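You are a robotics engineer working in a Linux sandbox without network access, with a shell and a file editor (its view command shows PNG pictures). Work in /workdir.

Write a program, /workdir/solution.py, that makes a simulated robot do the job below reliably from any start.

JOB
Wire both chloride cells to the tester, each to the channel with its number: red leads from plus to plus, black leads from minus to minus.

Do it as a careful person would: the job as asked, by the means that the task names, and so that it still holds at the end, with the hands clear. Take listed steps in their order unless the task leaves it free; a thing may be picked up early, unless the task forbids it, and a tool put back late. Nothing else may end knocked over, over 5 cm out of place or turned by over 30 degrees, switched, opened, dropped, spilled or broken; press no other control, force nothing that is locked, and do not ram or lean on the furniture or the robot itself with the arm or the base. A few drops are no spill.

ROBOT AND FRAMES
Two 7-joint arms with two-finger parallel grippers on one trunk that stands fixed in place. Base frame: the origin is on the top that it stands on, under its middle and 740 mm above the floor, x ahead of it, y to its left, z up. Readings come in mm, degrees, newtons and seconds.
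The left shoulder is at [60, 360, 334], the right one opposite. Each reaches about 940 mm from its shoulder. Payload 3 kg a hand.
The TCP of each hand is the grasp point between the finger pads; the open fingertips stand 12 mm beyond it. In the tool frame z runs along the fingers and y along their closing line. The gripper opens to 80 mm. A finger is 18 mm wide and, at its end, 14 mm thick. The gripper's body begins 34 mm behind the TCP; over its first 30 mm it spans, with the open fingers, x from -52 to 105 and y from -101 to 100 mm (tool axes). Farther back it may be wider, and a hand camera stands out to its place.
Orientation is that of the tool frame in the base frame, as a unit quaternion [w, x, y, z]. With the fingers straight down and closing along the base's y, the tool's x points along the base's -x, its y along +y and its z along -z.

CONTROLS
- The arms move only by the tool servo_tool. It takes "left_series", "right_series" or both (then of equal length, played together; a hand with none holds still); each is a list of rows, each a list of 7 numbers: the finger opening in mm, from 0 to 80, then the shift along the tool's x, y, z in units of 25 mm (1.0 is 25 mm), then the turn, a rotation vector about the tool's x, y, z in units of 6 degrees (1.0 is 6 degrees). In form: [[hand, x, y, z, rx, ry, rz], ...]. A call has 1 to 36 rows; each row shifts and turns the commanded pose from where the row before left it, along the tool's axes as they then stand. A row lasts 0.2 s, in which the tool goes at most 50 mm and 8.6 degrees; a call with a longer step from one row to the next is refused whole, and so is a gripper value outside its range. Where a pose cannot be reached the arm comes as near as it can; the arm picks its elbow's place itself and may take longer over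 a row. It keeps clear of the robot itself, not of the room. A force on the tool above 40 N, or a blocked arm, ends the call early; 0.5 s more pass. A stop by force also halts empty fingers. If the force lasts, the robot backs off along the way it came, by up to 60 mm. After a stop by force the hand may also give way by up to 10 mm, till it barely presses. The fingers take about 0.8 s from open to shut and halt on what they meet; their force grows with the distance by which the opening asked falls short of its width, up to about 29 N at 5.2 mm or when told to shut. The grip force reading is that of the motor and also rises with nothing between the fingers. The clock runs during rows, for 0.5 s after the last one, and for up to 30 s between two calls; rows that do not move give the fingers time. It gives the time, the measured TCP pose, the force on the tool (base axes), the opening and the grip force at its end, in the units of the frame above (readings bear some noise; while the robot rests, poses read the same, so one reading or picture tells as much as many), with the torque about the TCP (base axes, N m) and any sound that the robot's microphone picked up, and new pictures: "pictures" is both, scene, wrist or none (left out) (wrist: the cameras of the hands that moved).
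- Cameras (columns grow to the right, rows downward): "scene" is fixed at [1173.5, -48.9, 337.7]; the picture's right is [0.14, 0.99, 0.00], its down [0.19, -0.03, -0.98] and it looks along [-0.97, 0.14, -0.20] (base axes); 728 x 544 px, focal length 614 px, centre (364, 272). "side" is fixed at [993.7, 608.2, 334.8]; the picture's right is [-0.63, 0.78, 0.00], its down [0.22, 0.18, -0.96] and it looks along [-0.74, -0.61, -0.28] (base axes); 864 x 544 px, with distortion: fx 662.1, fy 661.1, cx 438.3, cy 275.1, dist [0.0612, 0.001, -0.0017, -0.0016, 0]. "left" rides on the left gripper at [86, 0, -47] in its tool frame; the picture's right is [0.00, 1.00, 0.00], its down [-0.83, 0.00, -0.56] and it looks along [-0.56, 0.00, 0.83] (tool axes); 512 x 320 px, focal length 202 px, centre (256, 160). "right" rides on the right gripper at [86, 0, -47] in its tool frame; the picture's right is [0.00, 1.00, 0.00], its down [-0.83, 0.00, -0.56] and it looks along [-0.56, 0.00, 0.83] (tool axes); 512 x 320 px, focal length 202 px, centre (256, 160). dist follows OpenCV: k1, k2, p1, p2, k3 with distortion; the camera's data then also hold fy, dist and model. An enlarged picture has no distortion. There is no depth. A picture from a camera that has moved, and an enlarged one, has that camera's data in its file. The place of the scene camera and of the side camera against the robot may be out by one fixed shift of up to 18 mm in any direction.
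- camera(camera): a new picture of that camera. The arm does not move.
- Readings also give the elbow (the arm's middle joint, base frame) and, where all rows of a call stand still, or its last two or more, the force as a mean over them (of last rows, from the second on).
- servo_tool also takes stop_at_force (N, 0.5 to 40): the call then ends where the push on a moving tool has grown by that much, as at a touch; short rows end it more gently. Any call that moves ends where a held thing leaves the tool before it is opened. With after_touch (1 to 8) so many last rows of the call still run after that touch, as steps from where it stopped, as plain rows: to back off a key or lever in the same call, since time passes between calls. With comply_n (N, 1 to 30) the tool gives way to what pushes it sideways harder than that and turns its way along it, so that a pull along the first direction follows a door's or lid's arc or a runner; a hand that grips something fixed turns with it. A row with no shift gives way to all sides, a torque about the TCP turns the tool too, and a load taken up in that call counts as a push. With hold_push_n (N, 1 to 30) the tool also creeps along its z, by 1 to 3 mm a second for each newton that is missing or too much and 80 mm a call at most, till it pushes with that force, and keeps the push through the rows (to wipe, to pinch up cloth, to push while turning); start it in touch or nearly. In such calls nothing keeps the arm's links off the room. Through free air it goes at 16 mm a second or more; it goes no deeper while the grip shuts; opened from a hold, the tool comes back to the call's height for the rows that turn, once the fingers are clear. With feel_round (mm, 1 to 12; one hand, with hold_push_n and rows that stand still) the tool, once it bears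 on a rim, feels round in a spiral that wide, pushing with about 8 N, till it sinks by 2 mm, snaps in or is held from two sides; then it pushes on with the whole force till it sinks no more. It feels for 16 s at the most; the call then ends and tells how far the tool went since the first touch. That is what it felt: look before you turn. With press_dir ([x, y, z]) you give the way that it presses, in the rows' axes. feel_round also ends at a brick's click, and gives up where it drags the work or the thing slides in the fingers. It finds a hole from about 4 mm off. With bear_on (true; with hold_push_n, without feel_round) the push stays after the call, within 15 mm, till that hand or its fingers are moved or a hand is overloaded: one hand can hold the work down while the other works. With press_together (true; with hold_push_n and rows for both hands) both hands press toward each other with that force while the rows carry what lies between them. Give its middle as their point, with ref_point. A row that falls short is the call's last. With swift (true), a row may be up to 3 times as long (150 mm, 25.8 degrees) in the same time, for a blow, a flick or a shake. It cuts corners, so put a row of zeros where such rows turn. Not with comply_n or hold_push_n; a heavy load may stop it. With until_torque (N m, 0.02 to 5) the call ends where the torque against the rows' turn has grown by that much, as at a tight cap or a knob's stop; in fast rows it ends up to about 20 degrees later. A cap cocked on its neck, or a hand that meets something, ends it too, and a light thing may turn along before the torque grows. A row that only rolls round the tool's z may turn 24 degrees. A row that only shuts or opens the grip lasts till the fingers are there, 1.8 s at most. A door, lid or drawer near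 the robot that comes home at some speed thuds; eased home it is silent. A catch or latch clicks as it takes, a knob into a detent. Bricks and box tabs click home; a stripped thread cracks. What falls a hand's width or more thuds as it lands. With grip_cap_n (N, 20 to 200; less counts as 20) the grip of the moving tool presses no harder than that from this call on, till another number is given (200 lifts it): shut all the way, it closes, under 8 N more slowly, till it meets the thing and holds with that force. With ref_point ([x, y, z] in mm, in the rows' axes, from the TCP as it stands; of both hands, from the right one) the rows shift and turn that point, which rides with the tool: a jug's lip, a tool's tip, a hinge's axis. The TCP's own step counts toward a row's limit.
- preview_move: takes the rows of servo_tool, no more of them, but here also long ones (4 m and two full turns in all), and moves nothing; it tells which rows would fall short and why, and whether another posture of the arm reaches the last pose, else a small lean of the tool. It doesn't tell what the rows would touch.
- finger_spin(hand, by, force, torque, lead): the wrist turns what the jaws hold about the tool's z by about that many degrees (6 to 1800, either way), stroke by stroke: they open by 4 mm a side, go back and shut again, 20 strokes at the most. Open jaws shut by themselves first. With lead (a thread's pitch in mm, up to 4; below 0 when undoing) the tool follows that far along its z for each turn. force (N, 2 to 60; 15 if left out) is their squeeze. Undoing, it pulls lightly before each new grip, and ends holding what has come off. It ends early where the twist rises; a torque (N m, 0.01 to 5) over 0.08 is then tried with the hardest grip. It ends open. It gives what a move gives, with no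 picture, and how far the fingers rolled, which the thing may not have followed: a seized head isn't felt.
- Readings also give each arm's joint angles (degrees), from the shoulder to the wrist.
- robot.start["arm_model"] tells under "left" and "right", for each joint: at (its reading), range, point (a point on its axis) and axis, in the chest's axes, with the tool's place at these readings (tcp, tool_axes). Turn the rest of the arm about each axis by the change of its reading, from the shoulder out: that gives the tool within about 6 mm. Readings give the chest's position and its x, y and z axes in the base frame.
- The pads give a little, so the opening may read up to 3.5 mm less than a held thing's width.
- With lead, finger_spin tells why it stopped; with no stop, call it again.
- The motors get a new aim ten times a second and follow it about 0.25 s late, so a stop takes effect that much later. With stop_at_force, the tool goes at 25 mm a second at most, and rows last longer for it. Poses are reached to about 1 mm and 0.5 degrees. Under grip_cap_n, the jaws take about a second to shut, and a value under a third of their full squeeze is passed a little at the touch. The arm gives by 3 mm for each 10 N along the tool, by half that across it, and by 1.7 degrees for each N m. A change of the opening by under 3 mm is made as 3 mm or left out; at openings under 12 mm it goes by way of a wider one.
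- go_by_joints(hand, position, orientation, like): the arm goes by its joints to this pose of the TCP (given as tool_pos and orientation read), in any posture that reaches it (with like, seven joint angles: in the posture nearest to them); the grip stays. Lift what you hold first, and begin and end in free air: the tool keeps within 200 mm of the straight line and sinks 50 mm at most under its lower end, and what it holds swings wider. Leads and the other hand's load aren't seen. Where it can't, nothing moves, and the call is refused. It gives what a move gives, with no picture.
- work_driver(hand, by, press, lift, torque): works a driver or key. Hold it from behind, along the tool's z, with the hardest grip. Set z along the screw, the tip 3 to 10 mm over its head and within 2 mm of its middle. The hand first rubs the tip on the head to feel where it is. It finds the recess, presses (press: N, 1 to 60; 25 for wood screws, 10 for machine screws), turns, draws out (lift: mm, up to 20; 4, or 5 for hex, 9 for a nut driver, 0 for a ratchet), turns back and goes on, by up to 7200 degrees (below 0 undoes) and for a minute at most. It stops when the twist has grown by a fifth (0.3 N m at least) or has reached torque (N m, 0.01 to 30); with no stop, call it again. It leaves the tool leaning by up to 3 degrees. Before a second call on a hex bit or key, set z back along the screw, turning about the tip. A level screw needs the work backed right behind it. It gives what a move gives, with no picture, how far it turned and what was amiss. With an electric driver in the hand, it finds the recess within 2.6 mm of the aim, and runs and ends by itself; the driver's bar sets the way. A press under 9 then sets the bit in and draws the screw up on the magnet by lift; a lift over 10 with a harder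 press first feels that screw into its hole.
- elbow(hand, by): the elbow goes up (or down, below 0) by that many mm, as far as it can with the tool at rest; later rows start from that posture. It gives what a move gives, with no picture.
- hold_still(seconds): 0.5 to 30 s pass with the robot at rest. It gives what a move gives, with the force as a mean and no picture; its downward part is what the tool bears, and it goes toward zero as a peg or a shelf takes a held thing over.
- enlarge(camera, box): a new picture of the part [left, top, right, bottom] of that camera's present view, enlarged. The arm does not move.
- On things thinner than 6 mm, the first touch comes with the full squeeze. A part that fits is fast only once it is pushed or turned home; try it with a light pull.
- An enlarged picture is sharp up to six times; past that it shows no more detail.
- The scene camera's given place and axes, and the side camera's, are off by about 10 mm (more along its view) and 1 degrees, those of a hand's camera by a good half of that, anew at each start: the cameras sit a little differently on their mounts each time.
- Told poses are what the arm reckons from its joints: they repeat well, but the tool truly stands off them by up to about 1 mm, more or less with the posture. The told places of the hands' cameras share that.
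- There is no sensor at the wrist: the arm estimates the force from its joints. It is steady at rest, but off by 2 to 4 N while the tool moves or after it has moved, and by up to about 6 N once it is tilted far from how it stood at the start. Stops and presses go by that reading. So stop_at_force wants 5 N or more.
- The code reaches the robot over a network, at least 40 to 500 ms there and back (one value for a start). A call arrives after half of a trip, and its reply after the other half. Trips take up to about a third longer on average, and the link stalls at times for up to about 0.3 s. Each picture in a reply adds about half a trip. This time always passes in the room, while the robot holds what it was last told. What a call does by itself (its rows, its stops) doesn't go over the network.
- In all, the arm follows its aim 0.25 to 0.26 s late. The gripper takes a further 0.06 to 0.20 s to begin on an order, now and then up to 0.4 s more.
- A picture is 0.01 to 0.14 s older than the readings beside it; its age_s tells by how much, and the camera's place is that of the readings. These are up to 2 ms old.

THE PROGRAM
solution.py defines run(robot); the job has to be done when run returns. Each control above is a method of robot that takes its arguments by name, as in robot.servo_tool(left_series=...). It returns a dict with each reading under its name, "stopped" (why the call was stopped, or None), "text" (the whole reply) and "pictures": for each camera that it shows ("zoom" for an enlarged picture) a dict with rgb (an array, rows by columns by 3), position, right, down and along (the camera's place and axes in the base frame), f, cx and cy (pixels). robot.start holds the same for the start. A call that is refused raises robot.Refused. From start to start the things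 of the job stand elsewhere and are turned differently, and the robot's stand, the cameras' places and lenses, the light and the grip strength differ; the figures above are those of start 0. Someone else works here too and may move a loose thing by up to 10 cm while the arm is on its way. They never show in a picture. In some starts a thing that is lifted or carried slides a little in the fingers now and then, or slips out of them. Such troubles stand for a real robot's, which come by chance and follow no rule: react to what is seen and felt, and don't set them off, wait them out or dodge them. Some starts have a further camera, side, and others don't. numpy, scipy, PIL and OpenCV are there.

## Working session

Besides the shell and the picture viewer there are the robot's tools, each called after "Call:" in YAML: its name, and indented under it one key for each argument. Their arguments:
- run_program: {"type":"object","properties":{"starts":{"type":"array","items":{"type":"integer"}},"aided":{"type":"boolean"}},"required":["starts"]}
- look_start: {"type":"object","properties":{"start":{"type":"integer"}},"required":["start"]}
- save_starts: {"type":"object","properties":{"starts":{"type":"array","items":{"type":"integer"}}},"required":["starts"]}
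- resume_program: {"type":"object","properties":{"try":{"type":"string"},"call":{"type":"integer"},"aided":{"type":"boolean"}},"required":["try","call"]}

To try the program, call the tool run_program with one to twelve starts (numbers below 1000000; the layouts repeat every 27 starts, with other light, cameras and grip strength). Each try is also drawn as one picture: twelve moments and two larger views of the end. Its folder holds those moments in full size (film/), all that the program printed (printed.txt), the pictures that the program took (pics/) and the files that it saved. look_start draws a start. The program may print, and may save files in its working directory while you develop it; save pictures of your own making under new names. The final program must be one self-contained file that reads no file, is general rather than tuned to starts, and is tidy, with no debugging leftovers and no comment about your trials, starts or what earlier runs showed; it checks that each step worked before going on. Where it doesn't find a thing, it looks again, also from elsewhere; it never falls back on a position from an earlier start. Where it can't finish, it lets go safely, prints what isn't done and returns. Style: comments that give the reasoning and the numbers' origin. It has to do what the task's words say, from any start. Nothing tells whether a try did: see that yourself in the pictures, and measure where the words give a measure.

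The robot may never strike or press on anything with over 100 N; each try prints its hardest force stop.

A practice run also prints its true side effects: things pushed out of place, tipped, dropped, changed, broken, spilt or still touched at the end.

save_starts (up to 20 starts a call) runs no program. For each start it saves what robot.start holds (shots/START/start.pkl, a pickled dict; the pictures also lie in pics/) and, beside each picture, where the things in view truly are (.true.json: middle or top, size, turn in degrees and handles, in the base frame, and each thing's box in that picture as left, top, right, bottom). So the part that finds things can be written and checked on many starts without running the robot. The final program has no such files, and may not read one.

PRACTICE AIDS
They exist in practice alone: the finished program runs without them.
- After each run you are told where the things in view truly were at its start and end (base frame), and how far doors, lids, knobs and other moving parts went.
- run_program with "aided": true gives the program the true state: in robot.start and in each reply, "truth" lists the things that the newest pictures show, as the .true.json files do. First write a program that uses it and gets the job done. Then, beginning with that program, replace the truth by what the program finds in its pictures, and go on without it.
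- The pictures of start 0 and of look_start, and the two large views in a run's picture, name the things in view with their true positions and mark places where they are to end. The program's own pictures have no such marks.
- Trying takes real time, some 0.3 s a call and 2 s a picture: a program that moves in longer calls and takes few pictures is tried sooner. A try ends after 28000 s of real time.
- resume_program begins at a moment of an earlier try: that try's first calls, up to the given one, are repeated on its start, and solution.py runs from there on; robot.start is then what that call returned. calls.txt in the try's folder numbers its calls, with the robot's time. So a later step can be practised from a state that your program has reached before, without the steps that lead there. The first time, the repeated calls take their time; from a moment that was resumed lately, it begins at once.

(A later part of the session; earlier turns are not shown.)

```bash
cd /workdir; cat src/c_leads.py; cat src/d_motion.py
```

```text
# --------------------------------------------------------------------------------- leads

# Scores of a plug on the map: a free one has 0.9 to 1, one half covered 0.83, and a cord that
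# hangs in the air, and so looks thick, up to 0.84.
LIKELY, CLEAR = 0.8, 0.85
FLANKS, FRONT_RIM, REAR_RIM = slice(0, 60), slice(60, 72), slice(72, 80)     # of plug_outline


def plug_outline(view, front, yaw):
    """A plug's silhouette: the flanks of body and boot, and the body's two rims."""
    axis = heading(yaw)
    camera_back = (view.position - front) @ axis
    towards = view.position - front - camera_back * axis
    distance, towards = length(towards), unit(towards)
    across = np.cross(axis, towards)
    on_boot = np.linspace(0.3, 0.85, 6)
    backs = np.r_[np.linspace(1.5, BODY - 2, 24), BODY + BOOT * on_boot]
    radii = np.r_[np.full(24, BODY_RADIUS), np.interp(on_boot, [0, 1], BOOT_RADII)][:, None]
    points, tangents, outward = [], [], []
    for side in (-1, 1):
        rim = radii / distance * towards + side * np.sqrt(1 - (radii / distance) ** 2) * across
        points.append(front + backs[:, None] * axis + radii * rim)
        tangents.append(np.tile(axis, (len(backs), 1)))
        outward.append(np.tile(side * across, (len(backs), 1)))
    # Of an end face, the far rim borders on the background if the face is in view.  Pin
    # and boot cover the middle of the rims.
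    for back, way, shares in ((0.0, -1, np.linspace(0.45, 0.8, 6)), (BODY, 1, np.linspace(0.76, 0.9, 4))):
        shares = np.r_[-shares, shares][:, None]
        near = np.sign((back - camera_back) * way)
        rim = shares * across + near * np.sqrt(1 - shares ** 2) * towards
        points.append(front + back * axis + BODY_RADIUS * rim)
        tangents.append(np.cross(axis, rim))
        outward.append(np.tile(way * axis, (len(shares), 1)))
    return view.outline(np.vstack(points), np.vstack(tangents), np.vstack(outward))


def colour_at(view, plug):
    """The colour of the plug's body, or None if nothing dark or red is there."""
    pixels = view.project(np.array([plug.at(back) for back in np.linspace(3, 15, 7)]))
    flanks = view.project(np.array([plug.at(4.0) + side * heading(plug.yaw + 90) for side in (-12, 12)]))
    r, g, _ = (np.median(sample(channel, pixels)) for channel in cv2.split(view.rgb / 255))
    if excess(r, g) > 0.2:
        return "red"
    return "black" if g < 0.85 * sample(view.rgb[..., 1] / 255, flanks).max() else None


def fit_plug(view, plug, slack):
    """The plug as this picture shows it within slack mm at the same height, or None."""
    height = plug.front[2]
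    reach = max(slack * view.f / length(plug.front - view.position), 4.0)
    # The middle, not the front, is fitted, so that place and yaw are independent.
    def placed(values):
        return np.array([*values[:2], height]) - BODY / 2 * heading(values[2]), values[2]

    values, misses = fit_edges(lambda v: [plug_outline(view, *placed(v))], [*plug.at(BODY / 2)[:2], plug.yaw],
                               [slack, slack, 3 * slack], [reach, reach * 0.7, reach / 2, reach / 3, 3, 2.5])
    fitted = Plug(plug.colour, *placed(values))
    matched = np.abs(misses) < 1.5
    flanks, rim = matched[FLANKS].mean(), matched[FRONT_RIM].mean()
    return fitted if flanks > 0.45 and rim > 0.3 and colour_at(view, fitted) == plug.colour else None


def fit_held(view, plug):
    """The front of a held plug, or None.  The pads keep its yaw and hide all but 12 mm of it."""
    free = np.r_[0:10, 30:40, FRONT_RIM]

    def outlines(values):
        _, pixels, normals = plug_outline(view, np.array([*values, plug.front[2]]), plug.yaw)
        return [(view, pixels[free], normals[free])]

    millimetre = view.f / length(plug.front - view.position)
    for back in (0.0, -4.0, 4.0):        # pads that turn a plug into line also shift it along itself
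        values, misses = fit_edges(outlines, plug.at(back)[:2], [4, 4], millimetre * np.array([5, 3, 2, 1, 0.6]))
        matched = np.abs(misses) < 0.4 * millimetre
        if min(matched[:20].mean(), matched[20:].mean()) > 0.4:
            return np.array([*values, plug.front[2]])
    return None


def gap_at(view, seated):
    """How far the plug in a socket stands proud of the pose seated, or None if none is there.

    The front rim is lost against the disc of the same colour, so the rear rim is sought.
    """
    gaps = np.arange(-3.0, PIN, 0.25)
    contrasts = []
    for gap in gaps:
        _, pixels, normals = plug_outline(view, seated.at(gap), seated.yaw)
        step = 0.8 * view.f / length(seated.front - view.position) * normals[REAR_RIM]
        inside, outside = (sample(view.light, pixels[REAR_RIM] + way * step) for way in (-1, 1))
        contrasts.append(np.mean((outside - inside) / (outside + inside + 0.01)))
    gap = float(gaps[np.argmax(contrasts)])
    there = colour_at(view, Plug(seated.colour, seated.at(gap + 12), seated.yaw)) == seated.colour
    return gap if there and max(contrasts) > 0.15 else None


@dataclass
class Crossing:
    """Where the cords of two lying plugs cross, before either meets any other."""
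    upper: Plug
    lower: Plug
    place: np.ndarray

    def bearing(self, point):
        """Degrees from the lower plug as seen from the crossing, counted toward the upper plug."""
        lower, upper, point = (yaw_of(p[:2] - self.place) for p in (self.lower.at(-PIN), self.upper.at(-PIN), point))
        return wrap(point - lower) * np.sign(wrap(upper - lower))

    def hooks(self, plug, aim):
        """Whether carrying a plug to this aim would wind its cord round the other."""
        return plug is self.lower and self.bearing(aim) > self.bearing(self.upper.at(-PIN))


class BenchMap:
    """Pictures laid flat on the bench, a millimetre to a pixel, as red and black ink."""
    LEVEL = 5.0              # between the axes of a lying cord and a lying plug
    ORIGIN = np.array([130.0, -760.0])
    SIZE = (640, 1520)       # all that the hands can reach in front of the arms' bases
    STEP = 5.0               # of a traced cord

    def __init__(self):
        self.views = []
        self.detail, self.seen, self.redness = np.zeros((3, *self.SIZE), np.float32)
        self.ink = dict(zip(COLOURS, np.zeros((2, *self.SIZE), np.float32)))

    @staticmethod
    def detail_of(view, points):
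        """Pixels to the millimetre, less for a slanting ray, which shows cords too thick."""
        return view.f * view.position[2] ** 2 / length(points - view.position) ** 3

    def add(self, view, hidden):
        """Take over what this picture shows best; hidden lists convex solids by their corners."""
        points = grid(*(o + np.arange(n) + 0.5 for o, n in zip(self.ORIGIN, self.SIZE)), [self.LEVEL])
        points = points.reshape(*self.SIZE, 3)
        pixels = view.project(points)
        free = np.ones(view.rgb.shape[:2], np.uint8)
        for corners in hidden:
            hull = cv2.convexHull(view.project(corners).clip(-5000, 5000).astype(np.int32))
            cv2.fillConvexPoly(free, hull, 0)
        detail = self.detail_of(view, points) * sample(free, pixels, 0) * view.shows(pixels, 1)
        sharp = cv2.GaussianBlur(view.balanced(), (0, 0), 0.5 * view.f / view.position[2])
        flat = cv2.remap(sharp, (pixels - 0.5).astype(np.float32), None, cv2.INTER_CUBIC,
                         borderMode=cv2.BORDER_REPLICATE)
        # Closing with a square wider than two plugs leaves the bare bench and its broad shadows.
        bare = cv2.morphologyEx(cv2.GaussianBlur(flat[..., 1], (0, 0), 2), cv2.MORPH_CLOSE, np.ones((33, 33)))
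        r, g, _ = cv2.split(flat / np.maximum(bare, 0.15)[..., None])
        # Against the bench, red has an excess of 0.5, black a green of 0.3 and shadow of 0.75.
        inks = {"red": ramp(excess(r, g), 0.12, 0.34), "black": ramp(g, 0.72, 0.52) * ramp(excess(r, g), 0.16, 0.08)}
        better = detail > self.detail
        for colour, ink in inks.items():     # closing fills the streak of gloss on a plug
            self.ink[colour][better] = cv2.morphologyEx(ink, cv2.MORPH_CLOSE, np.ones((3, 3)))[better]
        self.detail[better], self.seen[better], self.redness[better] = detail[better], 1, np.maximum(r - g, 0)[better]
        self.views.append(view)

    def value(self, image, points):
        return sample(image, (points[..., :2] - self.ORIGIN)[..., ::-1])

    def cover(self, image, point, yaw, backs, sides):
        """The square millimetres that an image covers of a rectangle along a plug."""
        points = point[:2] + grid(np.arange(*backs), np.arange(*sides)) @ turn("z", yaw)[:2, :2].T
        return float(self.value(image, points).sum())

    def foreign(self, plug):
        """An image of all that lies about, except this plug and the first half of its cord."""
        def draw(canvas, points, value, width):
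            pixels = np.int32(np.array(points)[:, :2] - self.ORIGIN)[:, ::-1]
            return cv2.polylines(canvas, [pixels], False, value, width)

        image, body = np.minimum(sum(self.ink.values()), 1), [plug.at(0), plug.at(BODY + BOOT)]
        draw(image, [plug.at(-PIN), plug.at(0)], 0.0, 6)
        draw(image, body, 0.0, 17)
        draw(image, self.follow(plug)[0][0], 0.0, 10)
        # What reaches no further than 14 mm from the plug's axis is its own shadow.
        blots = cv2.connectedComponents(np.uint8(image > 0.1))[1]
        image *= np.isin(blots, blots[draw(np.ones(self.SIZE, np.uint8), body, 0, 28) > 0])
        for other in self.others(plug):      # bright pins leave no ink
            draw(image, [other.at(0), other.at(-PIN)], 1.0, 4)
        return image

    def others(self, plug):
        return [other for colour in COLOURS for other in self.plugs(colour)
                if other.score > CLEAR and (colour != plug.colour or length(other.at(15) - plug.at(15)) > 8)]

    def plugs(self, colour):
        """The lying plugs of this colour, the clearest first."""
        ink = self.ink[colour]
        # Points as (behind the body's middle, sideways), with the ink due there and a weight:
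        # both halves of the body and the boot are inked; beside them and ahead nothing is.
        parts = ((grid([-12, -8, -4, 0], [-4.5, 0, 4.5]), 1, 2), (grid([0, 4, 8, 12], [-4.5, 0, 4.5]), 1, 2),
                 (grid([18, 22, 26, 30], [0]), 1, 1), (grid(np.arange(-12, 13, 6), [-11, 11]), 0, 1.5),
                 (grid([24, 28], [-7, 7]), 0, 0.7), (grid([-19, -22], [-5, 5]), 0, 1),
                 (grid([-38, -42, -46], [-2, 0, 2]), 0, 0.7))
        whole = cv2.erode(self.seen, np.ones((15, 15)))
        middles = np.argwhere((cv2.blur(ink, (9, 9)) * whole)[::2, ::2] > 0.55) * 2 + self.ORIGIN + 0.5
        yaws = np.arange(-180, 180, 6)
        scores = np.zeros((len(middles), len(yaws)))
        for (column, yaw), (points, due, weight) in itertools.product(enumerate(yaws), parts):
            places = middles[:, None] + points @ turn("z", yaw)[:2, :2].T
            fits = (1 - np.abs(self.value(ink, places) - due)) * (0.5 + 0.5 * self.value(self.seen, places))
            scores[:, column] += weight * fits.mean(1) / sum(part[2] for part in parts)
        plugs = []
        for row in np.argsort(-scores.max(1)):
            yaw, score = float(yaws[scores[row].argmax()]), scores[row].max()
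            plug = Plug(colour, np.array([*middles[row], BODY_RADIUS]) - BODY / 2 * heading(yaw), yaw, score)
            if score > LIKELY and all(length(plug.at(b) - other.at(a)) > 10 for other in plugs
                                    for a in (5, 15, 25, 35) for b in (10, 20)):
                plugs.append(plug)
        return plugs

    def follow(self, plug):
        """Beam search along the first half of a plug's cord: paths, end headings and costs."""
        # A seated plug is above the bench and shows on the map where the ray through it lands.
        view = max(self.views, key=lambda v: self.detail_of(v, plug.at(BODY) * [1, 1, 0]))
        boot, beyond = (view.at_height(view.project(plug.at(BODY + BOOT + d)), self.LEVEL) for d in (0, 5))
        bends = np.array([-20, -11, -5, 0, 5, 11, 20])
        paths, costs = boot[None, None, :2], np.zeros(1)
        yaws = np.array([plug.yaw + wrap(yaw_of(beyond - boot) - plug.yaw)])
        ink = cv2.GaussianBlur(self.ink[plug.colour], (0, 0), 1.0)
        for _ in range(round(CORD / 2 / self.STEP)):
            parents = np.repeat(np.arange(len(yaws)), len(bends))
            bend = np.tile(bends, len(yaws))
            yaws = yaws[parents] + bend
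            ends = paths[parents, -1] + self.STEP * np.c_[np.cos(np.radians(yaws)), np.sin(np.radians(yaws))]
            blank = 1 - np.minimum(1.8 * self.value(ink, ends), 1)
            # A hidden stretch is neither for nor against a path.
            costs = costs[parents] + np.where(self.value(self.seen, ends) > 0.5, blank, 0.3) + (bend / 35) ** 2
            order = np.argsort(costs)
            cells = np.c_[ends / 2.5, yaws / 10][order].round().astype(int) @ [1 << 24, 1 << 12, 1]
            keep = order[np.sort(np.unique(cells, return_index=True)[1])[:700]]
            paths = np.concatenate([paths[parents[keep]], ends[keep, None]], 1)
            yaws, costs = yaws[keep], costs[keep]
        return paths, yaws, costs

    def course(self, plug):
        """A lying plug and the first half of its cord, as points a millimetre apart."""
        points = np.vstack([plug.front[:2], self.follow(plug)[0][0]])
        along = np.r_[0, np.cumsum(length(np.diff(points, axis=0)))]
        return np.c_[tuple(np.interp(np.arange(along[-1]), along, values) for values in points.T)]

    def crossing(self, plug):
        """The first crossing of a plug's cord with that of a plug of the other colour, or None."""
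        own, found = self.course(plug), []
        for other in (other for other in self.others(plug) if other.colour != plug.colour):
            # How far along either course they meet; a slanting crossing is up to 15 mm long.
            meetings = np.argwhere(length(own[:, None] - self.course(other)) < 1.0)
            if len(meetings) and meetings[0, 1] < meetings[:, 1].min() + 15:
                found.append(dict(zip((plug.colour, other.colour), zip((plug, other), meetings[0]))))
        if not found:
            return None
        first = min(found, key=lambda ends: ends[plug.colour][1])
        (red, at), (black, _) = first["red"], first["black"]
        # Blur spreads red over a black cord but keeps its sum across the cord.  That falls
        # below half of the usual where the red cord is covered, and stays above 0.7 on top.
        course = self.course(red)
        across = np.gradient(course, axis=0)[:, None, ::-1] * [1, -1] * np.arange(-8, 9)[:, None]
        widths = np.interp(np.arange(len(course)), [BODY, BODY + BOOT], [2 * BODY_RADIUS, 4])
        redness = self.value(self.redness, course[:, None] + across).sum(1) / widths
        stretch = slice(max(at - 4, 0), at + 8)
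        share = redness[stretch].min() / max(np.median(redness), 0.01)
        if 0.5 < share < 0.7 or self.value(self.seen, course[stretch]).min() < 0.99:
            return None
        return Crossing(*((red, black) if share > 0.5 else (black, red)), course[at])

    def pairs(self, plugs):
        """Which of these plugs (of one colour) share a cord, as pairs of indices.

        Two traced halves are one cord if they meet head on.  The cost counts steps without
        ink: a cord in full view has under 10, two strange halves have 30 and more.
        """
        halves = [self.follow(plug) for plug in plugs]
        joins = []
        for i, j in itertools.combinations(range(len(plugs)), 2):
            (paths_a, yaws_a, costs_a), (paths_b, yaws_b, costs_b) = halves[i], halves[j]
            gap = paths_b[None, :, -1] - paths_a[:, None, -1]
            ahead = np.c_[np.cos(np.radians(yaws_a)), np.sin(np.radians(yaws_a))][:, None]
            along = np.sum(gap * ahead, -1)
            aside = length(gap - along[..., None] * ahead)
            kink = wrap(yaws_b[None] - yaws_a[:, None] + 180)
            misfit = np.sqrt((along / 10) ** 2 + (aside / 5) ** 2 + (kink / 20) ** 2)
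            joins.append((float(np.min(costs_a[:, None] + costs_b[None] + misfit)), i, j))
        pairs = []
        for cost, i, j in sorted(joins):
            if cost < 19 and not any({i, j} & set(pair) for pair in pairs):
                pairs.append((i, j))
        return pairs


# -------------------------------------------------------------------------------- motion

# A lying plug can be taken with up to 45 degrees of lean before the hand's body meets the
# bench, and the camera clears the housings at a socket from 30 degrees on.
LEAN = 40.0
TRAVEL_Z = 74.0              # the TCP's height at which fingers and plug pass over seated plugs
CAMERA = np.array([86.0, 0.0, -47.0])        # in the tool frame; close enough to aim with
CAMERA_TILT = 34.0           # the line of sight from the tool's z, toward the fingers


@dataclass
class Pose:
    """A hand pose.  At yaw 0 the fingers close along y, and a lean points them at the robot."""
    position: np.ndarray
    yaw: float
    lean: float = LEAN

    @classmethod
    def with_camera_at(cls, position, yaw, lean):
        pose = cls(np.array(position, float), yaw, lean)
        return pose.moved(-pose.axes @ CAMERA)

    @classmethod
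    def pinching(cls, point, yaw, lean=LEAN):
        """With the fingertips' lowest edge on the bench at this point."""
        pose = cls(np.array([*point[:2], 0.0]), yaw, lean)
        return pose.moved(-pose.axes @ [-9.0 if lean > 0 else 0.0, 0.0, 12.0])

    @property
    def axes(self):
        return turn("z", self.yaw) @ turn("y", self.lean) @ np.diag([-1.0, 1.0, -1.0])

    def place(self, local):
        return self.position + np.asarray(local) @ self.axes.T

    def moved(self, shift):
        return Pose(self.position + shift, self.yaw, self.lean)

    def backed(self, distance):
        """Drawn back along the fingers."""
        return self.moved(-distance * self.axes[:, 2])

    def raised_to(self, z):
        return self.moved(UP * max(z - self.position[2], 0.0))

    def steps_to(self, goal, step, angle=7.0):
        shift, yaw, lean = goal.position - self.position, goal.yaw - self.yaw, goal.lean - self.lean
        count = int(np.ceil(max(length(shift) / step, np.hypot(yaw, lean) / angle, 1)))
        return [Pose(self.position + k * shift, self.yaw + k * yaw, self.lean + k * lean)
                for k in np.arange(1, count + 1) / count]


def surface(low, high):
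    """Points on the faces of a box, at most 12 mm apart."""
    points = grid(*(np.linspace(a, b, int(np.ceil(abs(b - a) / 12)) + 1) for a, b in zip(low, high)))
    return points[np.any(np.isclose(points, low) | np.isclose(points, high), 1)]


# Boxes round the hand in the tool frame, within the given span: the body's narrow and wide
# part, the box on its back, the camera with its bracket, and the wrist.
HAND = np.vstack([surface(*box) for box in (
    ([-21, -102, -60], [21, 102, -34]), ([-31, -102, -105], [31, 102, -60]), ([-54, -18, -84], [-31, 18, -46]),
    ([68, -24, -85], [105, 24, -52]), ([31, -24, -110], [85, 24, -80]), ([-55, -55, -210], [55, 55, -105]))])
FINGER = np.vstack([surface([-9, 0, -10], [9, 14, 12]), surface([-10, 0, -34], [10, 27, -10])])


def hand_points(opening):
    finger = FINGER + [0, opening / 2, 0]
    return np.vstack([HAND, finger, finger * [1, -1, 1]])


def clearance(points, obstacles):
    """The least distance from these points to any (housing, boxes in its frame)."""
    least = np.inf
    for housing, boxes in obstacles:
        local = housing.local(points)
        for low, high in boxes:
            least = min(least, length(np.maximum(np.maximum(low - local, local - high), 0)).min())
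    return least


class Arm:
    """One arm with its camera; side is 1 for the left and -1 for the right."""

    def __init__(self, robot, name, side):
        self.robot, self.name, self.side = robot, name, side
        self.reading = robot.start
        self.mount = np.zeros(6)
        self.opening = 80.0
        self.parking = Pose(np.array([430.0, side * 560.0, 290.0]), 0.0)

    def read(self, quantity):
        return np.array(self.reading[f"{self.name}_{quantity}"], float)

    @property
    def axes(self):
        return Rotation.from_quat(np.roll(self.read("orientation"), -1)).as_matrix()

    @property
    def pose(self):
        x, y, z = self.axes.T
        return Pose(self.read("tool_pos"), wrap(yaw_of(y) - 90), float(np.degrees(np.arctan2(x[2], -z[2]))))

    @property
    def width(self):
        return float(self.read("gripper_width"))

    def spare_reach(self, pose):
        """How far inside the arm's range a pose lies.

        From the arm model: the last joint's axis is 207 mm behind the TCP and 88 mm beside
        the wrist's centre, which can be 260 to 700 mm from the shoulder.
        """
        arm = pose.place(np.array([0, 0, -207.0])) - [60, self.side * 360, 334]
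        along = arm @ pose.axes[:, 2]
        distance = np.hypot(along, np.sqrt(arm @ arm - along ** 2) - 88)
        return min(700 - distance, distance - 260)

    def call(self, control, **arguments):
        try:
            return control(**arguments)
        except self.robot.Refused as refusal:
            raise Trouble(f"a call was refused: {refusal}") from refusal

    def play(self, rows, force=None, **options):
        """Rows of shift and turn, ended by a rise in force; tells why they were stopped, if they were."""
        if force:
            options["stop_at_force"] = force
        series = [[self.opening, *map(float, row)] for row in rows]
        self.reading = self.call(self.robot.servo_tool, **{f"{self.name}_series": series}, **options)
        return self.reading["stopped"]

    def rows_through(self, goals, step):
        """Rows from the measured pose, so that what the last move fell short is made good."""
        pose, axes, rows = self.pose, self.axes, []
        for goal in goals:
            for following in pose.steps_to(goal, step):
                rows.append([*(following.position - pose.position) @ axes / 25,
                             *Rotation.from_matrix(axes.T @ following.axes).as_rotvec(degrees=True) / 6])
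                pose, axes = following, following.axes
        return rows

    def move(self, *goals, step=40.0, force=None):
        """Through free air, step mm to a row."""
        rows = self.rows_through(goals, step)
        for first in range(0, len(rows), 36):
            stopped = self.play(rows[first:first + 36], force)
            if stopped:
                raise Trouble(f"the {self.name} hand was stopped: {stopped}")
        if length(self.pose.position - goals[-1].position) > 12:
            raise Trouble(f"the {self.name} hand fell short of its goal")

    def settle(self, goal):
        """Go to a pose close by and make good what friction in the joints holds back."""
        for _ in range(3):
            if self.play(self.rows_through([goal], 10.0) + [[0] * 6]):
                raise Trouble(f"the {self.name} hand met something")
            if length(self.pose.position - goal.position) < 0.6:
                break

    def nudge(self, shift, step, force=None):
        """Shift the commanded pose, which keeps up a push; true if a force ended the move."""
        count = int(np.clip(np.ceil(length(shift) / step), 1, 36))
        return bool(self.play([[*shift @ self.axes / 25 / count, 0, 0, 0]] * count, force))

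    def twist(self, axis, point, degrees):
        """Five times to and fro about an axis through a point in the tool frame."""
        turns = np.diff([0, 1, 0, -1] * 5 + [0]) * degrees / 6
        self.play([[0, 0, 0, *k * axis @ self.axes] for k in turns], ref_point=[float(v) for v in point])

    def heard(self, sound):
        return sound in str(self.reading.get("heard"))

    def grip(self, opening):
        self.opening = float(opening)
        self.play([[0] * 6] * 3)

    def look(self, at=None, zoom=1.0):
        """A picture, enlarged round a point if one is given."""
        if at is None:
            return View(self.call(self.robot.camera, camera=self.name)["pictures"][self.name], self.mount)
        picture = self.robot.start["pictures"][self.name]
        size = np.array(picture["rgb"].shape[1::-1])
        right, down, along = (self.axes @ turn("y", -CAMERA_TILT) @ turn("z", 90)).T
        ray = at - self.pose.position - self.axes @ (CAMERA + turn("y", -CAMERA_TILT) @ turn("z", 90) @ self.mount[:3])
        half = size / 2 / zoom
        middle = np.clip(size / 2 + picture["f"] * np.array([ray @ right, ray @ down]) / (ray @ along), half, size - half)
        box = [int(v) for v in (*(middle - half), *(middle + half))]
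        return View(self.call(self.robot.enlarge, camera=self.name, box=box)["pictures"]["zoom"], self.mount)

    def finger_shadows(self):
        """Solids that safely cover the fingers, to mask them in a picture."""
        inner = self.width / 2
        return [self.pose.place(corners([-12, side * (inner - 4), -34], [12, side * (inner + 30), 15])) for side in (-1, 1)]
```

```bash
cd /workdir; cat src/a_head.py; cat src/b_vision.py; cat dev/hooks.py
```

```text
"""Wire two chloride cells to the channels of the tester with four banana leads.

The sockets face away from the robot and lie only 45 mm above the bench, so a plug is
picked with the hand leaning back by 40 degrees and is pushed in with the same lean: the
hand's body then stays in front of the housing and its camera passes over the top.
Everything is found with the hand cameras, whose mounts are first calibrated on the
tester, which is bolted down.

Units are mm, degrees and newtons, in the base frame.  The yaw of a housing is the
direction in which its sockets face, and the yaw of a plug points from its pin to its
cord, so that a seated plug has the yaw of its housing.
"""
import itertools
from dataclasses import dataclass

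import cv2
import numpy as np
from scipy.ndimage import map_coordinates
from scipy.spatial.transform import Rotation

UP = np.array([0.0, 0.0, 1.0])
COLOURS = ("black", "red")

# The parts' dimensions, measured by triangulation from calibrated hand camera pictures.
SOCKET_Z = 45.0
DISC_RADIUS = 12.3           # the coloured disc round a socket
PIN = 18.0                   # a plug: pin, cylindrical body, conical boot, then the cord
BODY = 30.0
BOOT = 10.0
BODY_RADIUS = 6.5
BOOT_RADII = (4.45, 3.05)
CORD = 335.0                 # from boot to boot


@dataclass(frozen=True)
class Build:
    """The shape of a housing; sideways measures count from the middle of its face."""
    half_width: float
    depth: float
    height: float
    sockets: tuple           # minus (black) and plus (red) alternate
    label_at: float          # two blue labels, this far to either side
    label_half: float
    label_z: tuple
    digit_at: float          # the number's place, from the middle of its label
    digit_height: float


TESTER = Build(135.0, 110.0, 125.0, (-99.0, -37.0, 37.0, 99.0), 68.0, 50.0, (81.8, 101.7), 39.6, 11.7)
CELL = Build(70.0, 130.0, 130.0, (-47.5, 47.5), 47.5, 22.5, (98.8, 116.8), 15.4, 8.2)


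class Trouble(Exception):
    """A step did not work; the caller looks again and tries anew."""


def turn(axis, degrees):
    return Rotation.from_euler(axis, degrees, degrees=True).as_matrix()


def heading(yaw):
    return np.array([np.cos(np.radians(yaw)), np.sin(np.radians(yaw)), 0.0])


def yaw_of(vector):
    return float(np.degrees(np.arctan2(vector[1], vector[0])))


def wrap(degrees):
    return (degrees + 180.0) % 360.0 - 180.0


def length(vectors):
    return np.linalg.norm(vectors, axis=-1)


def unit(vectors):
    return vectors / np.maximum(length(vectors), 1e-9)[..., None]


def grid(*axes):
    """All combinations of the given coordinates, one point to a row."""
    return np.stack(np.meshgrid(*axes, indexing="ij"), -1).reshape(-1, len(axes)).astype(float)


def corners(low, high):
    return grid(*zip(low, high))


class Housing:
    """The tester or a cell.  Its pose is (x, y, yaw) of the foot of its face's middle."""

    def __init__(self, build, pose):
        self.build = build
        self.pose = np.array(pose, float)

    @property
    def yaw(self):
        return float(self.pose[2])

    @property
    def middle(self):
        return self.place([-self.build.depth / 2, 0.0, 0.0])

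    def place(self, local):
        """From (out of the face, sideways, up) to the base frame."""
        c, s = heading(self.yaw)[:2]
        return np.asarray(local, float) @ [[c, s, 0], [-s, c, 0], [0, 0, 1]] + [*self.pose[:2], 0]

    def local(self, points):
        c, s = heading(self.yaw)[:2]
        return (np.asarray(points, float) - [*self.pose[:2], 0]) @ [[c, -s, 0], [s, c, 0], [0, 0, 1]]

    def socket(self, index):
        return self.place([0.0, self.build.sockets[index], SOCKET_Z])

    def blocks(self):
        """The solid as boxes (low corner, high corner) in its own frame."""
        b = self.build
        shell = ([-b.depth, -b.half_width, 0], [0, b.half_width, b.height])
        if b is TESTER:
            return [shell, ([-95, -160, 0], [-15, 160, 26])]                # with its brackets
        return [shell, ([-122, -78, 8], [-8, 78, 122]), ([-74, -57, 0], [-56, 57, 145])]  # nuts, caps


@dataclass
class Plug:
    colour: str
    front: np.ndarray        # the middle of the body's front face, where the pin begins
    yaw: float
    score: float = 1.0

    def at(self, back):
        """The point on the axis so far behind the front face."""
        return self.front + back * heading(self.yaw)


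# ------------------------------------------------------------------------------ pictures

class View:
    """A hand camera's picture, with the camera's told pose corrected for its mount."""

    def __init__(self, picture, mount):
        self.rgb = np.asarray(picture["rgb"], np.float32)
        self.f = picture["f"]
        self.centre = np.array([picture["cx"], picture["cy"]])
        self.size = np.array(self.rgb.shape[1::-1])
        u, _, vt = np.linalg.svd(np.stack([picture["right"], picture["down"], picture["along"]], 1))
        self.told = np.asarray(picture["position"], float), u @ vt
        self.set_mount(mount)
        # A lens blurs light, not its gamma code, so edges lie true only in linear light.
        # Green is low on red, black and blue alike and high on bench and housings.
        self.light = cv2.GaussianBlur((self.rgb[..., 1] / 255) ** 2.3, (0, 0), 0.7)

    def set_mount(self, mount):
        """mount: the camera's shift and turn from its told pose, in its own axes."""
        position, axes = self.told
        self.position = position + axes @ mount[:3]
        self.axes = axes @ Rotation.from_rotvec(np.radians(mount[3:6])).as_matrix()

    def project(self, points):
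        local = (points - self.position) @ self.axes
        return local[..., :2] / np.maximum(local[..., 2:], 1.0) * self.f + self.centre

    def at_height(self, pixels, z):
        """Where the rays through these pixels meet the level z."""
        flat = (np.asarray(pixels, float) - self.centre) / self.f
        rays = np.concatenate([flat, np.ones_like(flat[..., :1])], -1) @ self.axes.T
        return self.position + rays * (z - self.position[2]) / np.minimum(rays[..., 2:], -1e-3)

    def shows(self, pixels, margin=0.0):
        return np.all((pixels >= margin) & (pixels <= self.size - margin), -1)

    def outline(self, points, tangents, outward):
        """A contour in space as pixels, and its outward normals in the picture."""
        pixels = self.project(points)
        along = unit(self.project(points + 0.1 * tangents) - pixels)
        normals = along[:, ::-1] * [1, -1]
        side = np.sum((self.project(points + 0.1 * outward) - pixels) * normals, 1)
        return self, pixels, normals * np.where(side < 0, -1, 1)[:, None]

    def balanced(self):
        """The picture over its median colour: bench and housings, which fill it, become 1."""
        return self.rgb / np.median(self.rgb[::4, ::4].reshape(-1, 3), 0)


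def sample(image, pixels, order=1):
    """Pixel coordinates count from the picture's corner, so centres lie at halves."""
    return map_coordinates(image, [pixels[..., 1] - 0.5, pixels[..., 0] - 0.5], order=order, mode="nearest")


def ramp(values, low, high):
    return np.clip((values - low) / (high - low), 0, 1)


def excess(a, b):
    """By how much one colour channel exceeds another, whatever the brightness."""
    return (a - b) / (a + b + 0.1)


def find_edges(view, pixels, normals, reach):
    """The steepest step from dark to light along each normal: its offset, and if it is real."""
    step = 0.5
    offsets = np.arange(-reach - 2.0, reach + 2.01, step)
    profiles = sample(view.light, pixels[:, None] + normals[:, None] * offsets[:, None], order=3)
    slopes = np.gradient(profiles, axis=1)
    rows = np.arange(len(pixels))
    best = slopes[:, 4:-4].argmax(1) + 4
    before, peak, after = (slopes[rows, best + k] for k in (-1, 0, 1))
    fraction = 0.5 * (before - after) / np.minimum(before - 2 * peak + after, -1e-9)
    dark, light = profiles[rows, best - 4], profiles[rows, best + 4]
    real = (peak >= before) & (peak >= after) & (light > 1.35 * dark + 0.008) & view.shows(pixels, 3)
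    return offsets[best] + step * np.clip(fraction, -1, 1), real


def fit_edges(outlines, guess, spread, reaches, bias=0.0):
    """Fit parameters so that the contours outlines(parameters) lie on the pictures' edges.

    The search narrows over reaches (pixels).  spread tells how far each parameter may well
    be from its guess.  Cauchy weights discount hidden parts and strange edges.  Returns the
    parameters and each contour point's remaining offset (NaN where no edge was found).
    """
    def pixels(values):
        return np.vstack([outline[1] for outline in outlines(values)])

    guess, spread = np.array(guess, float), np.array(spread, float)
    values = guess.copy()
    for reach in reaches:
        contours = outlines(values)
        offsets, real = map(np.concatenate, zip(*(find_edges(*c, reach) for c in contours)))
        offsets = offsets - bias
        real &= np.isfinite(offsets)
        offsets = np.where(real, offsets, 0.0)
        normals = np.vstack([c[2] for c in contours])
        start = pixels(values)
        slopes = np.stack([np.sum((pixels(values + 0.01 * e) - start) * normals, 1) / 0.01
                           for e in np.eye(len(values))], 1)
        change = np.zeros(len(values))
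        for scale in np.geomspace(reach, max(reach / 6, 0.4), 8):
            weights = real / (1 + ((offsets - slopes @ change) / scale) ** 2)
            matrix = slopes.T @ (slopes * weights[:, None]) + np.diag(spread ** -2)
            change = np.linalg.solve(matrix, slopes.T @ (weights * offsets) + (guess - values) / spread ** 2)
        values = values + change
    return values, np.where(real, offsets - slopes @ change, np.nan)


# ------------------------------------------------------------------------------ housings

def face_outline(view, housing):
    """The contours of the socket discs and the labels on a housing's face."""
    b = housing.build
    angles = np.linspace(0, 2 * np.pi, 32, endpoint=False)
    ring = np.c_[np.cos(angles), np.sin(angles)]
    points = [[side, SOCKET_Z] + DISC_RADIUS * ring for side in b.sockets]
    normals = [ring] * len(b.sockets)
    for middle, sign in itertools.product((-b.label_at, b.label_at), (-1, 1)):
        points.append(grid(middle + np.linspace(-0.85, 0.85, 14) * b.label_half, [b.label_z[sign > 0]]))
        normals.append(np.tile([0, sign], (14, 1)))
        if b is TESTER:          # a cell's labels run right to the edges of its blocks
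            points.append(grid([middle + sign * b.label_half], np.mean(b.label_z) + np.linspace(-5, 5, 5)))
            normals.append(np.tile([sign, 0], (5, 1)))
    points, normals = np.vstack(points), np.vstack(normals)
    sideways = heading(housing.yaw + 90)
    return view.outline(housing.place(np.c_[np.zeros(len(points)), points]),
                        np.outer(normals[:, 0], UP) - np.outer(normals[:, 1], sideways),
                        np.outer(normals[:, 0], sideways) + np.outer(normals[:, 1], UP))


def fit_housing(view, housing, slack):
    """The housing as this picture shows it within about slack mm, or None if it does not."""
    distance = length(housing.place([0, 0, SOCKET_Z]) - view.position)
    reach = max(slack * view.f / distance, 4.0)
    pose, misses = fit_edges(lambda p: [face_outline(view, Housing(housing.build, p))], housing.pose,
                             [slack, slack, slack / 2], [reach, reach * 0.7, reach / 2, 3, 2])
    fitted = Housing(housing.build, pose)
    shown = view.shows(face_outline(view, fitted)[1], 3)
    matched = np.abs(misses) < 1.0
    # A seated plug and its cord may hide a third of a disc, so half of the contour will do.
    return fitted if matched.sum() >= max(20, 0.5 * shown.sum()) else None


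def face_pattern(build):
    """Points on a face by the colour that they must have."""
    label = np.vstack([grid([0], m + np.linspace(-0.85, 0.85, 7) * build.label_half,
                            np.mean(build.label_z) + np.array([-6, 0, 6]))
                       for m in (-build.label_at, build.label_at)])
    black, red = (grid([0], np.add.outer(build.sockets[k::2], [-7, 7]).ravel(), SOCKET_Z + np.array([-3, 4]))
                  for k in (0, 1))
    plain = grid([0], np.add.outer(build.sockets, [-18, 18]).ravel(), [SOCKET_Z - 10, SOCKET_Z + 10])
    return {"left label": label[:21], "right label": label[21:], "black": black, "red": red, "plain": plain}


def find_housings(view):
    """All housings whose face the picture shows, roughly, each with a score up to 1.

    Each blue patch is tried as a label and each red one as a plus socket, of either build
    and at every yaw.  The trial heights allow for a camera up to 20 mm off its told place.
    """
    r, g, b = cv2.split(cv2.GaussianBlur(view.balanced(), (0, 0), 0.6))
    # From afar the white lettering runs into the labels and leaves them a pale blue.
    blue = cv2.morphologyEx(ramp(excess(b, r), 0.06, 0.14), cv2.MORPH_CLOSE, np.ones((5, 5)))
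    red = ramp(excess(r, g), 0.1, 0.3)
    dark = ramp(g / (cv2.dilate(g, np.ones((15, 15))) + 0.01), 0.7, 0.45)
    colours = {"left label": blue, "right label": blue, "red": red,
               "black": dark * (1 - red), "plain": (1 - dark) * (1 - red) * (1 - blue)}
    found = []
    for build in (TESTER, CELL):
        pattern = face_pattern(build)
        for mask, places, z in ((blue, (-build.label_at, build.label_at), np.mean(build.label_z)),
                                (red, build.sockets[1::2], SOCKET_Z)):
            _, _, stats, centres = cv2.connectedComponentsWithStats((mask > 0.5).astype(np.uint8))
            yaws, sides, lifts = grid(np.arange(-70, 71, 2.5), places, np.arange(-18, 19, 6)).T
            sideways = np.c_[-np.sin(np.radians(yaws)), np.cos(np.radians(yaws)), 0 * yaws]
            for centre in centres[1:][stats[1:, cv2.CC_STAT_AREA] > 25] + 0.5:
                feet = view.at_height(centre, (z + lifts)[:, None]) - sides[:, None] * sideways - z * UP
                shares = []
                for name, points in pattern.items():
                    pixels = view.project(feet[:, None] + points[:, 1:2] * sideways[:, None] + points[:, 2:] * UP)
                    shares.append(np.mean(sample(colours[name], pixels) * view.shows(pixels), 1))
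                scores = (np.mean(shares, 0) + np.min(shares, 0)) / 2 - np.abs(lifts) / 1000
                best = scores.argmax()
                # The trial height stood for the camera's error: go back to the true height.
                foot = view.at_height(view.project(feet[best] + z * UP), z)
                if scores[best] > 0.65:
                    found.append((float(scores[best]), Housing(build, [*foot[:2], yaws[best]])))
    return distinct(found)


def distinct(scored):
    """The best of each group of housings that stand in one place."""
    kept = []
    for score, housing in sorted(scored, key=lambda item: -item[0]):
        if all(length(housing.pose[:2] - other.pose[:2]) > 110 for _, other in kept):
            kept.append((score, housing))
    return kept


def calibrate(views, tester):
    """A camera's mount and the tester's pose, from pictures of its face from several sides."""
    def outlines(values):
        for view in views:
            view.set_mount(values[:6])
        return [face_outline(view, Housing(TESTER, values[6:])) for view in views]

    best = None
    for along in (0.0, 12.0, -12.0):     # a mount is worst along the line of sight
        values, misses = fit_edges(outlines, [0, 0, along, 0, 0, 0, *tester.pose],
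                                   [8, 8, 12, 1, 1, 1, 30, 30, 5], [20, 16, 12, 8, 5, 3, 2])
        share = np.mean(np.abs(misses) < 1.0)
        if best is None or share > best[0]:
            best = share, values
    share, values = best
    if share < 0.6:
        raise Trouble("the tester's face does not fit the calibration pictures")
    outlines(values)
    return values[:6], Housing(TESTER, values[6:])


# The strokes of a bold 1 and 2, in units of the digit's height from its middle (y downward).
GLYPHS = (([(-0.24, -0.26), (0.02, -0.42), (0.02, 0.42)], [(-0.24, 0.43), (0.25, 0.43)]),
          ([(-0.23, -0.26), (-0.15, -0.39), (0.0, -0.43), (0.15, -0.39), (0.22, -0.24), (0.15, -0.06),
            (-0.13, 0.18), (-0.25, 0.42), (0.26, 0.42)],))


def looks_like_two(view, housing, side):
    """Above 0 if the label on this side (-1 or 1) ends in a 2, below 0 if in a 1."""
    b = housing.build
    scale = 40               # samples to the digit's height
    sideways = side * b.label_at + b.digit_at + np.arange(-24, 25) * b.digit_height / scale
    heights = np.mean(b.label_z) - np.arange(-30, 31) * b.digit_height / scale
    patch = sample(view.rgb[..., 0], view.project(housing.place(grid([0], sideways, heights))))
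    patch = patch.reshape(len(sideways), len(heights)).T.astype(np.float32)
    matches = []
    for strokes in GLYPHS:
        ink = np.zeros((47, 35), np.float32)
        cv2.polylines(ink, [np.int32(np.round(np.array(s) * scale + [17, 23])) for s in strokes], False, 1.0, 6)
        matches.append(cv2.matchTemplate(patch, cv2.GaussianBlur(ink, (0, 0), 2.5), cv2.TM_CCOEFF_NORMED).max())
    return matches[1] - matches[0]


# ---- development hooks
import pickle, sys, time as _time, builtins
np.set_printoptions(suppress=True, precision=1, linewidth=250)
_n = [0]; _t = [0.0]; _calls = [0]
_log = open('log.txt', 'w', buffering=1)
def note(*a): builtins.print(f'{_t[0]:6.1f} c{_calls[0]} v{_n[0]}', *a, file=_log)
def print(*a): builtins.print(*a); note('##', *a)
_call = Arm.call
def _call2(self, control, **k):
    try: r = _call(self, control, **k)
    except Trouble as e: note('   REFUSED', e); raise
    _calls[0] += 1
    if 'time_s' in r and f'{self.name}_tool_pos' in r:
        _t[0] = r['time_s']; old = self.reading; self.reading = r; p = self.pose
        f = sys._getframe(1); names = []
        while f and len(names) < 4: names.append(f.f_code.co_name); f = f.f_back
        note('    ', self.name[0], '<'.join(n for n in names if n not in ('play', 'wrapped')), len(k.get(self.name + '_series', [])), p.position, f'y{p.yaw:.1f} l{p.lean:.1f} w{self.width} F', self.read('contact_force'), r.get('stopped') or '', r.get('heard') or '')
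        self.reading = old
    return r
Arm.call = _call2
_look = Arm.look
def _look2(self, at=None, zoom=1.0):
    v = _look(self, at, zoom); _n[0] += 1
    tag = sys._getframe(1).f_code.co_name
    pickle.dump(dict(rgb=v.rgb.astype(np.uint8), f=v.f, cx=v.centre[0], cy=v.centre[1], position=v.told[0], right=v.told[1][:, 0], down=v.told[1][:, 1], along=v.told[1][:, 2],
                     mount=self.mount.copy(), tool=self.pose.position, axes=self.axes, width=self.width, time=self.reading['time_s'], at=at,
                     housings=[(h.build is TESTER, h.pose.copy()) for h in _job[0].housings] if _job else None), open(f'v{_n[0]:03d}_{tag}.pkl', 'wb'))
    return v
Arm.look = _look2
_job = []
def _show(x):
    if isinstance(x, Plug): return f'Plug({x.colour[0]} {x.front[:2]} {x.yaw:.0f} s{x.score:.2f})'
    if isinstance(x, Pose): return f'Pose({x.position} y{x.yaw:.0f} l{x.lean:.0f})'
    if isinstance(x, Grip): return f'Grip({_show(x.pose)} b{x.back:.0f} y{x.yaw:.0f} p{x.pull:.0f})'
    if isinstance(x, Crossing): return f'X({x.upper.colour} on top at {x.place})'
    if isinstance(x, Port): return x.name
    if isinstance(x, Wire): return 'Wire(' + x.ports[0].name + ')'
    if isinstance(x, Housing): return f'H{x.pose}'
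    if isinstance(x, (list, tuple)): return '[' + ', '.join(map(_show, x)) + ']'
    if isinstance(x, BenchMap): return ''
    if isinstance(x, (float, np.floating)): return f'{x:.1f}'
    if isinstance(x, View): return 'view'
    if isinstance(x, Arm): return x.name
    if callable(x): return ''
    return str(x)
def _wrap(cls, name):
    fn = getattr(cls, name) if cls else globals()[name]
    def wrapped(*a, **k):
        if cls and not _job: _job.append(a[0])
        shown = _show(a[1:] if cls else a)
        try: r = fn(*a, **k)
        except Trouble as e: note(name, shown, '!!', e); raise
        note(name, shown, '->', _show(r)); return r
    wrapped.__name__ = name
    if cls: setattr(cls, name, wrapped)
    else: globals()[name] = wrapped
for _name in 'survey find_cell drag relocate find_lead plug_grip tug_grip pinch free_place tug hover_look follow_housing line_up find_hole push_home inspect lay_back confirm push_again draw_out in_the_way put_back work lift_off reel_in choose tangle'.split():
    if hasattr(Job, _name): _wrap(Job, _name)
for _name in 'fit_held calibrate'.split(): _wrap(None, _name)
_le = Job.loose_ends
def _le2(self, bench, wire):
    r = _le(self, bench, wire)
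    im = np.full((*bench.SIZE, 3), 255.); im -= bench.ink['black'][..., None] * 255; im -= bench.ink['red'][..., None] * [255, 255, 0]
    im = (im.clip(0, 255) * (.8 + .2 * bench.seen[..., None])).astype(np.uint8)
    P = lambda x: tuple(int(v) for v in (x[:2] - bench.ORIGIN)[::-1])
    for p in r: cv2.arrowedLine(im, P(p.at(30)), P(p.at(-18)), (255, 120, 0), 2)
    c = np.flatnonzero(bench.seen.any(0))
    cv2.imwrite(f'm{_n[0]:03d}.png', im[60:560, c[0]:c[-1]])
    note('loose_ends', _show([bench, wire, r]))
    return r
Job.loose_ends = _le2
```

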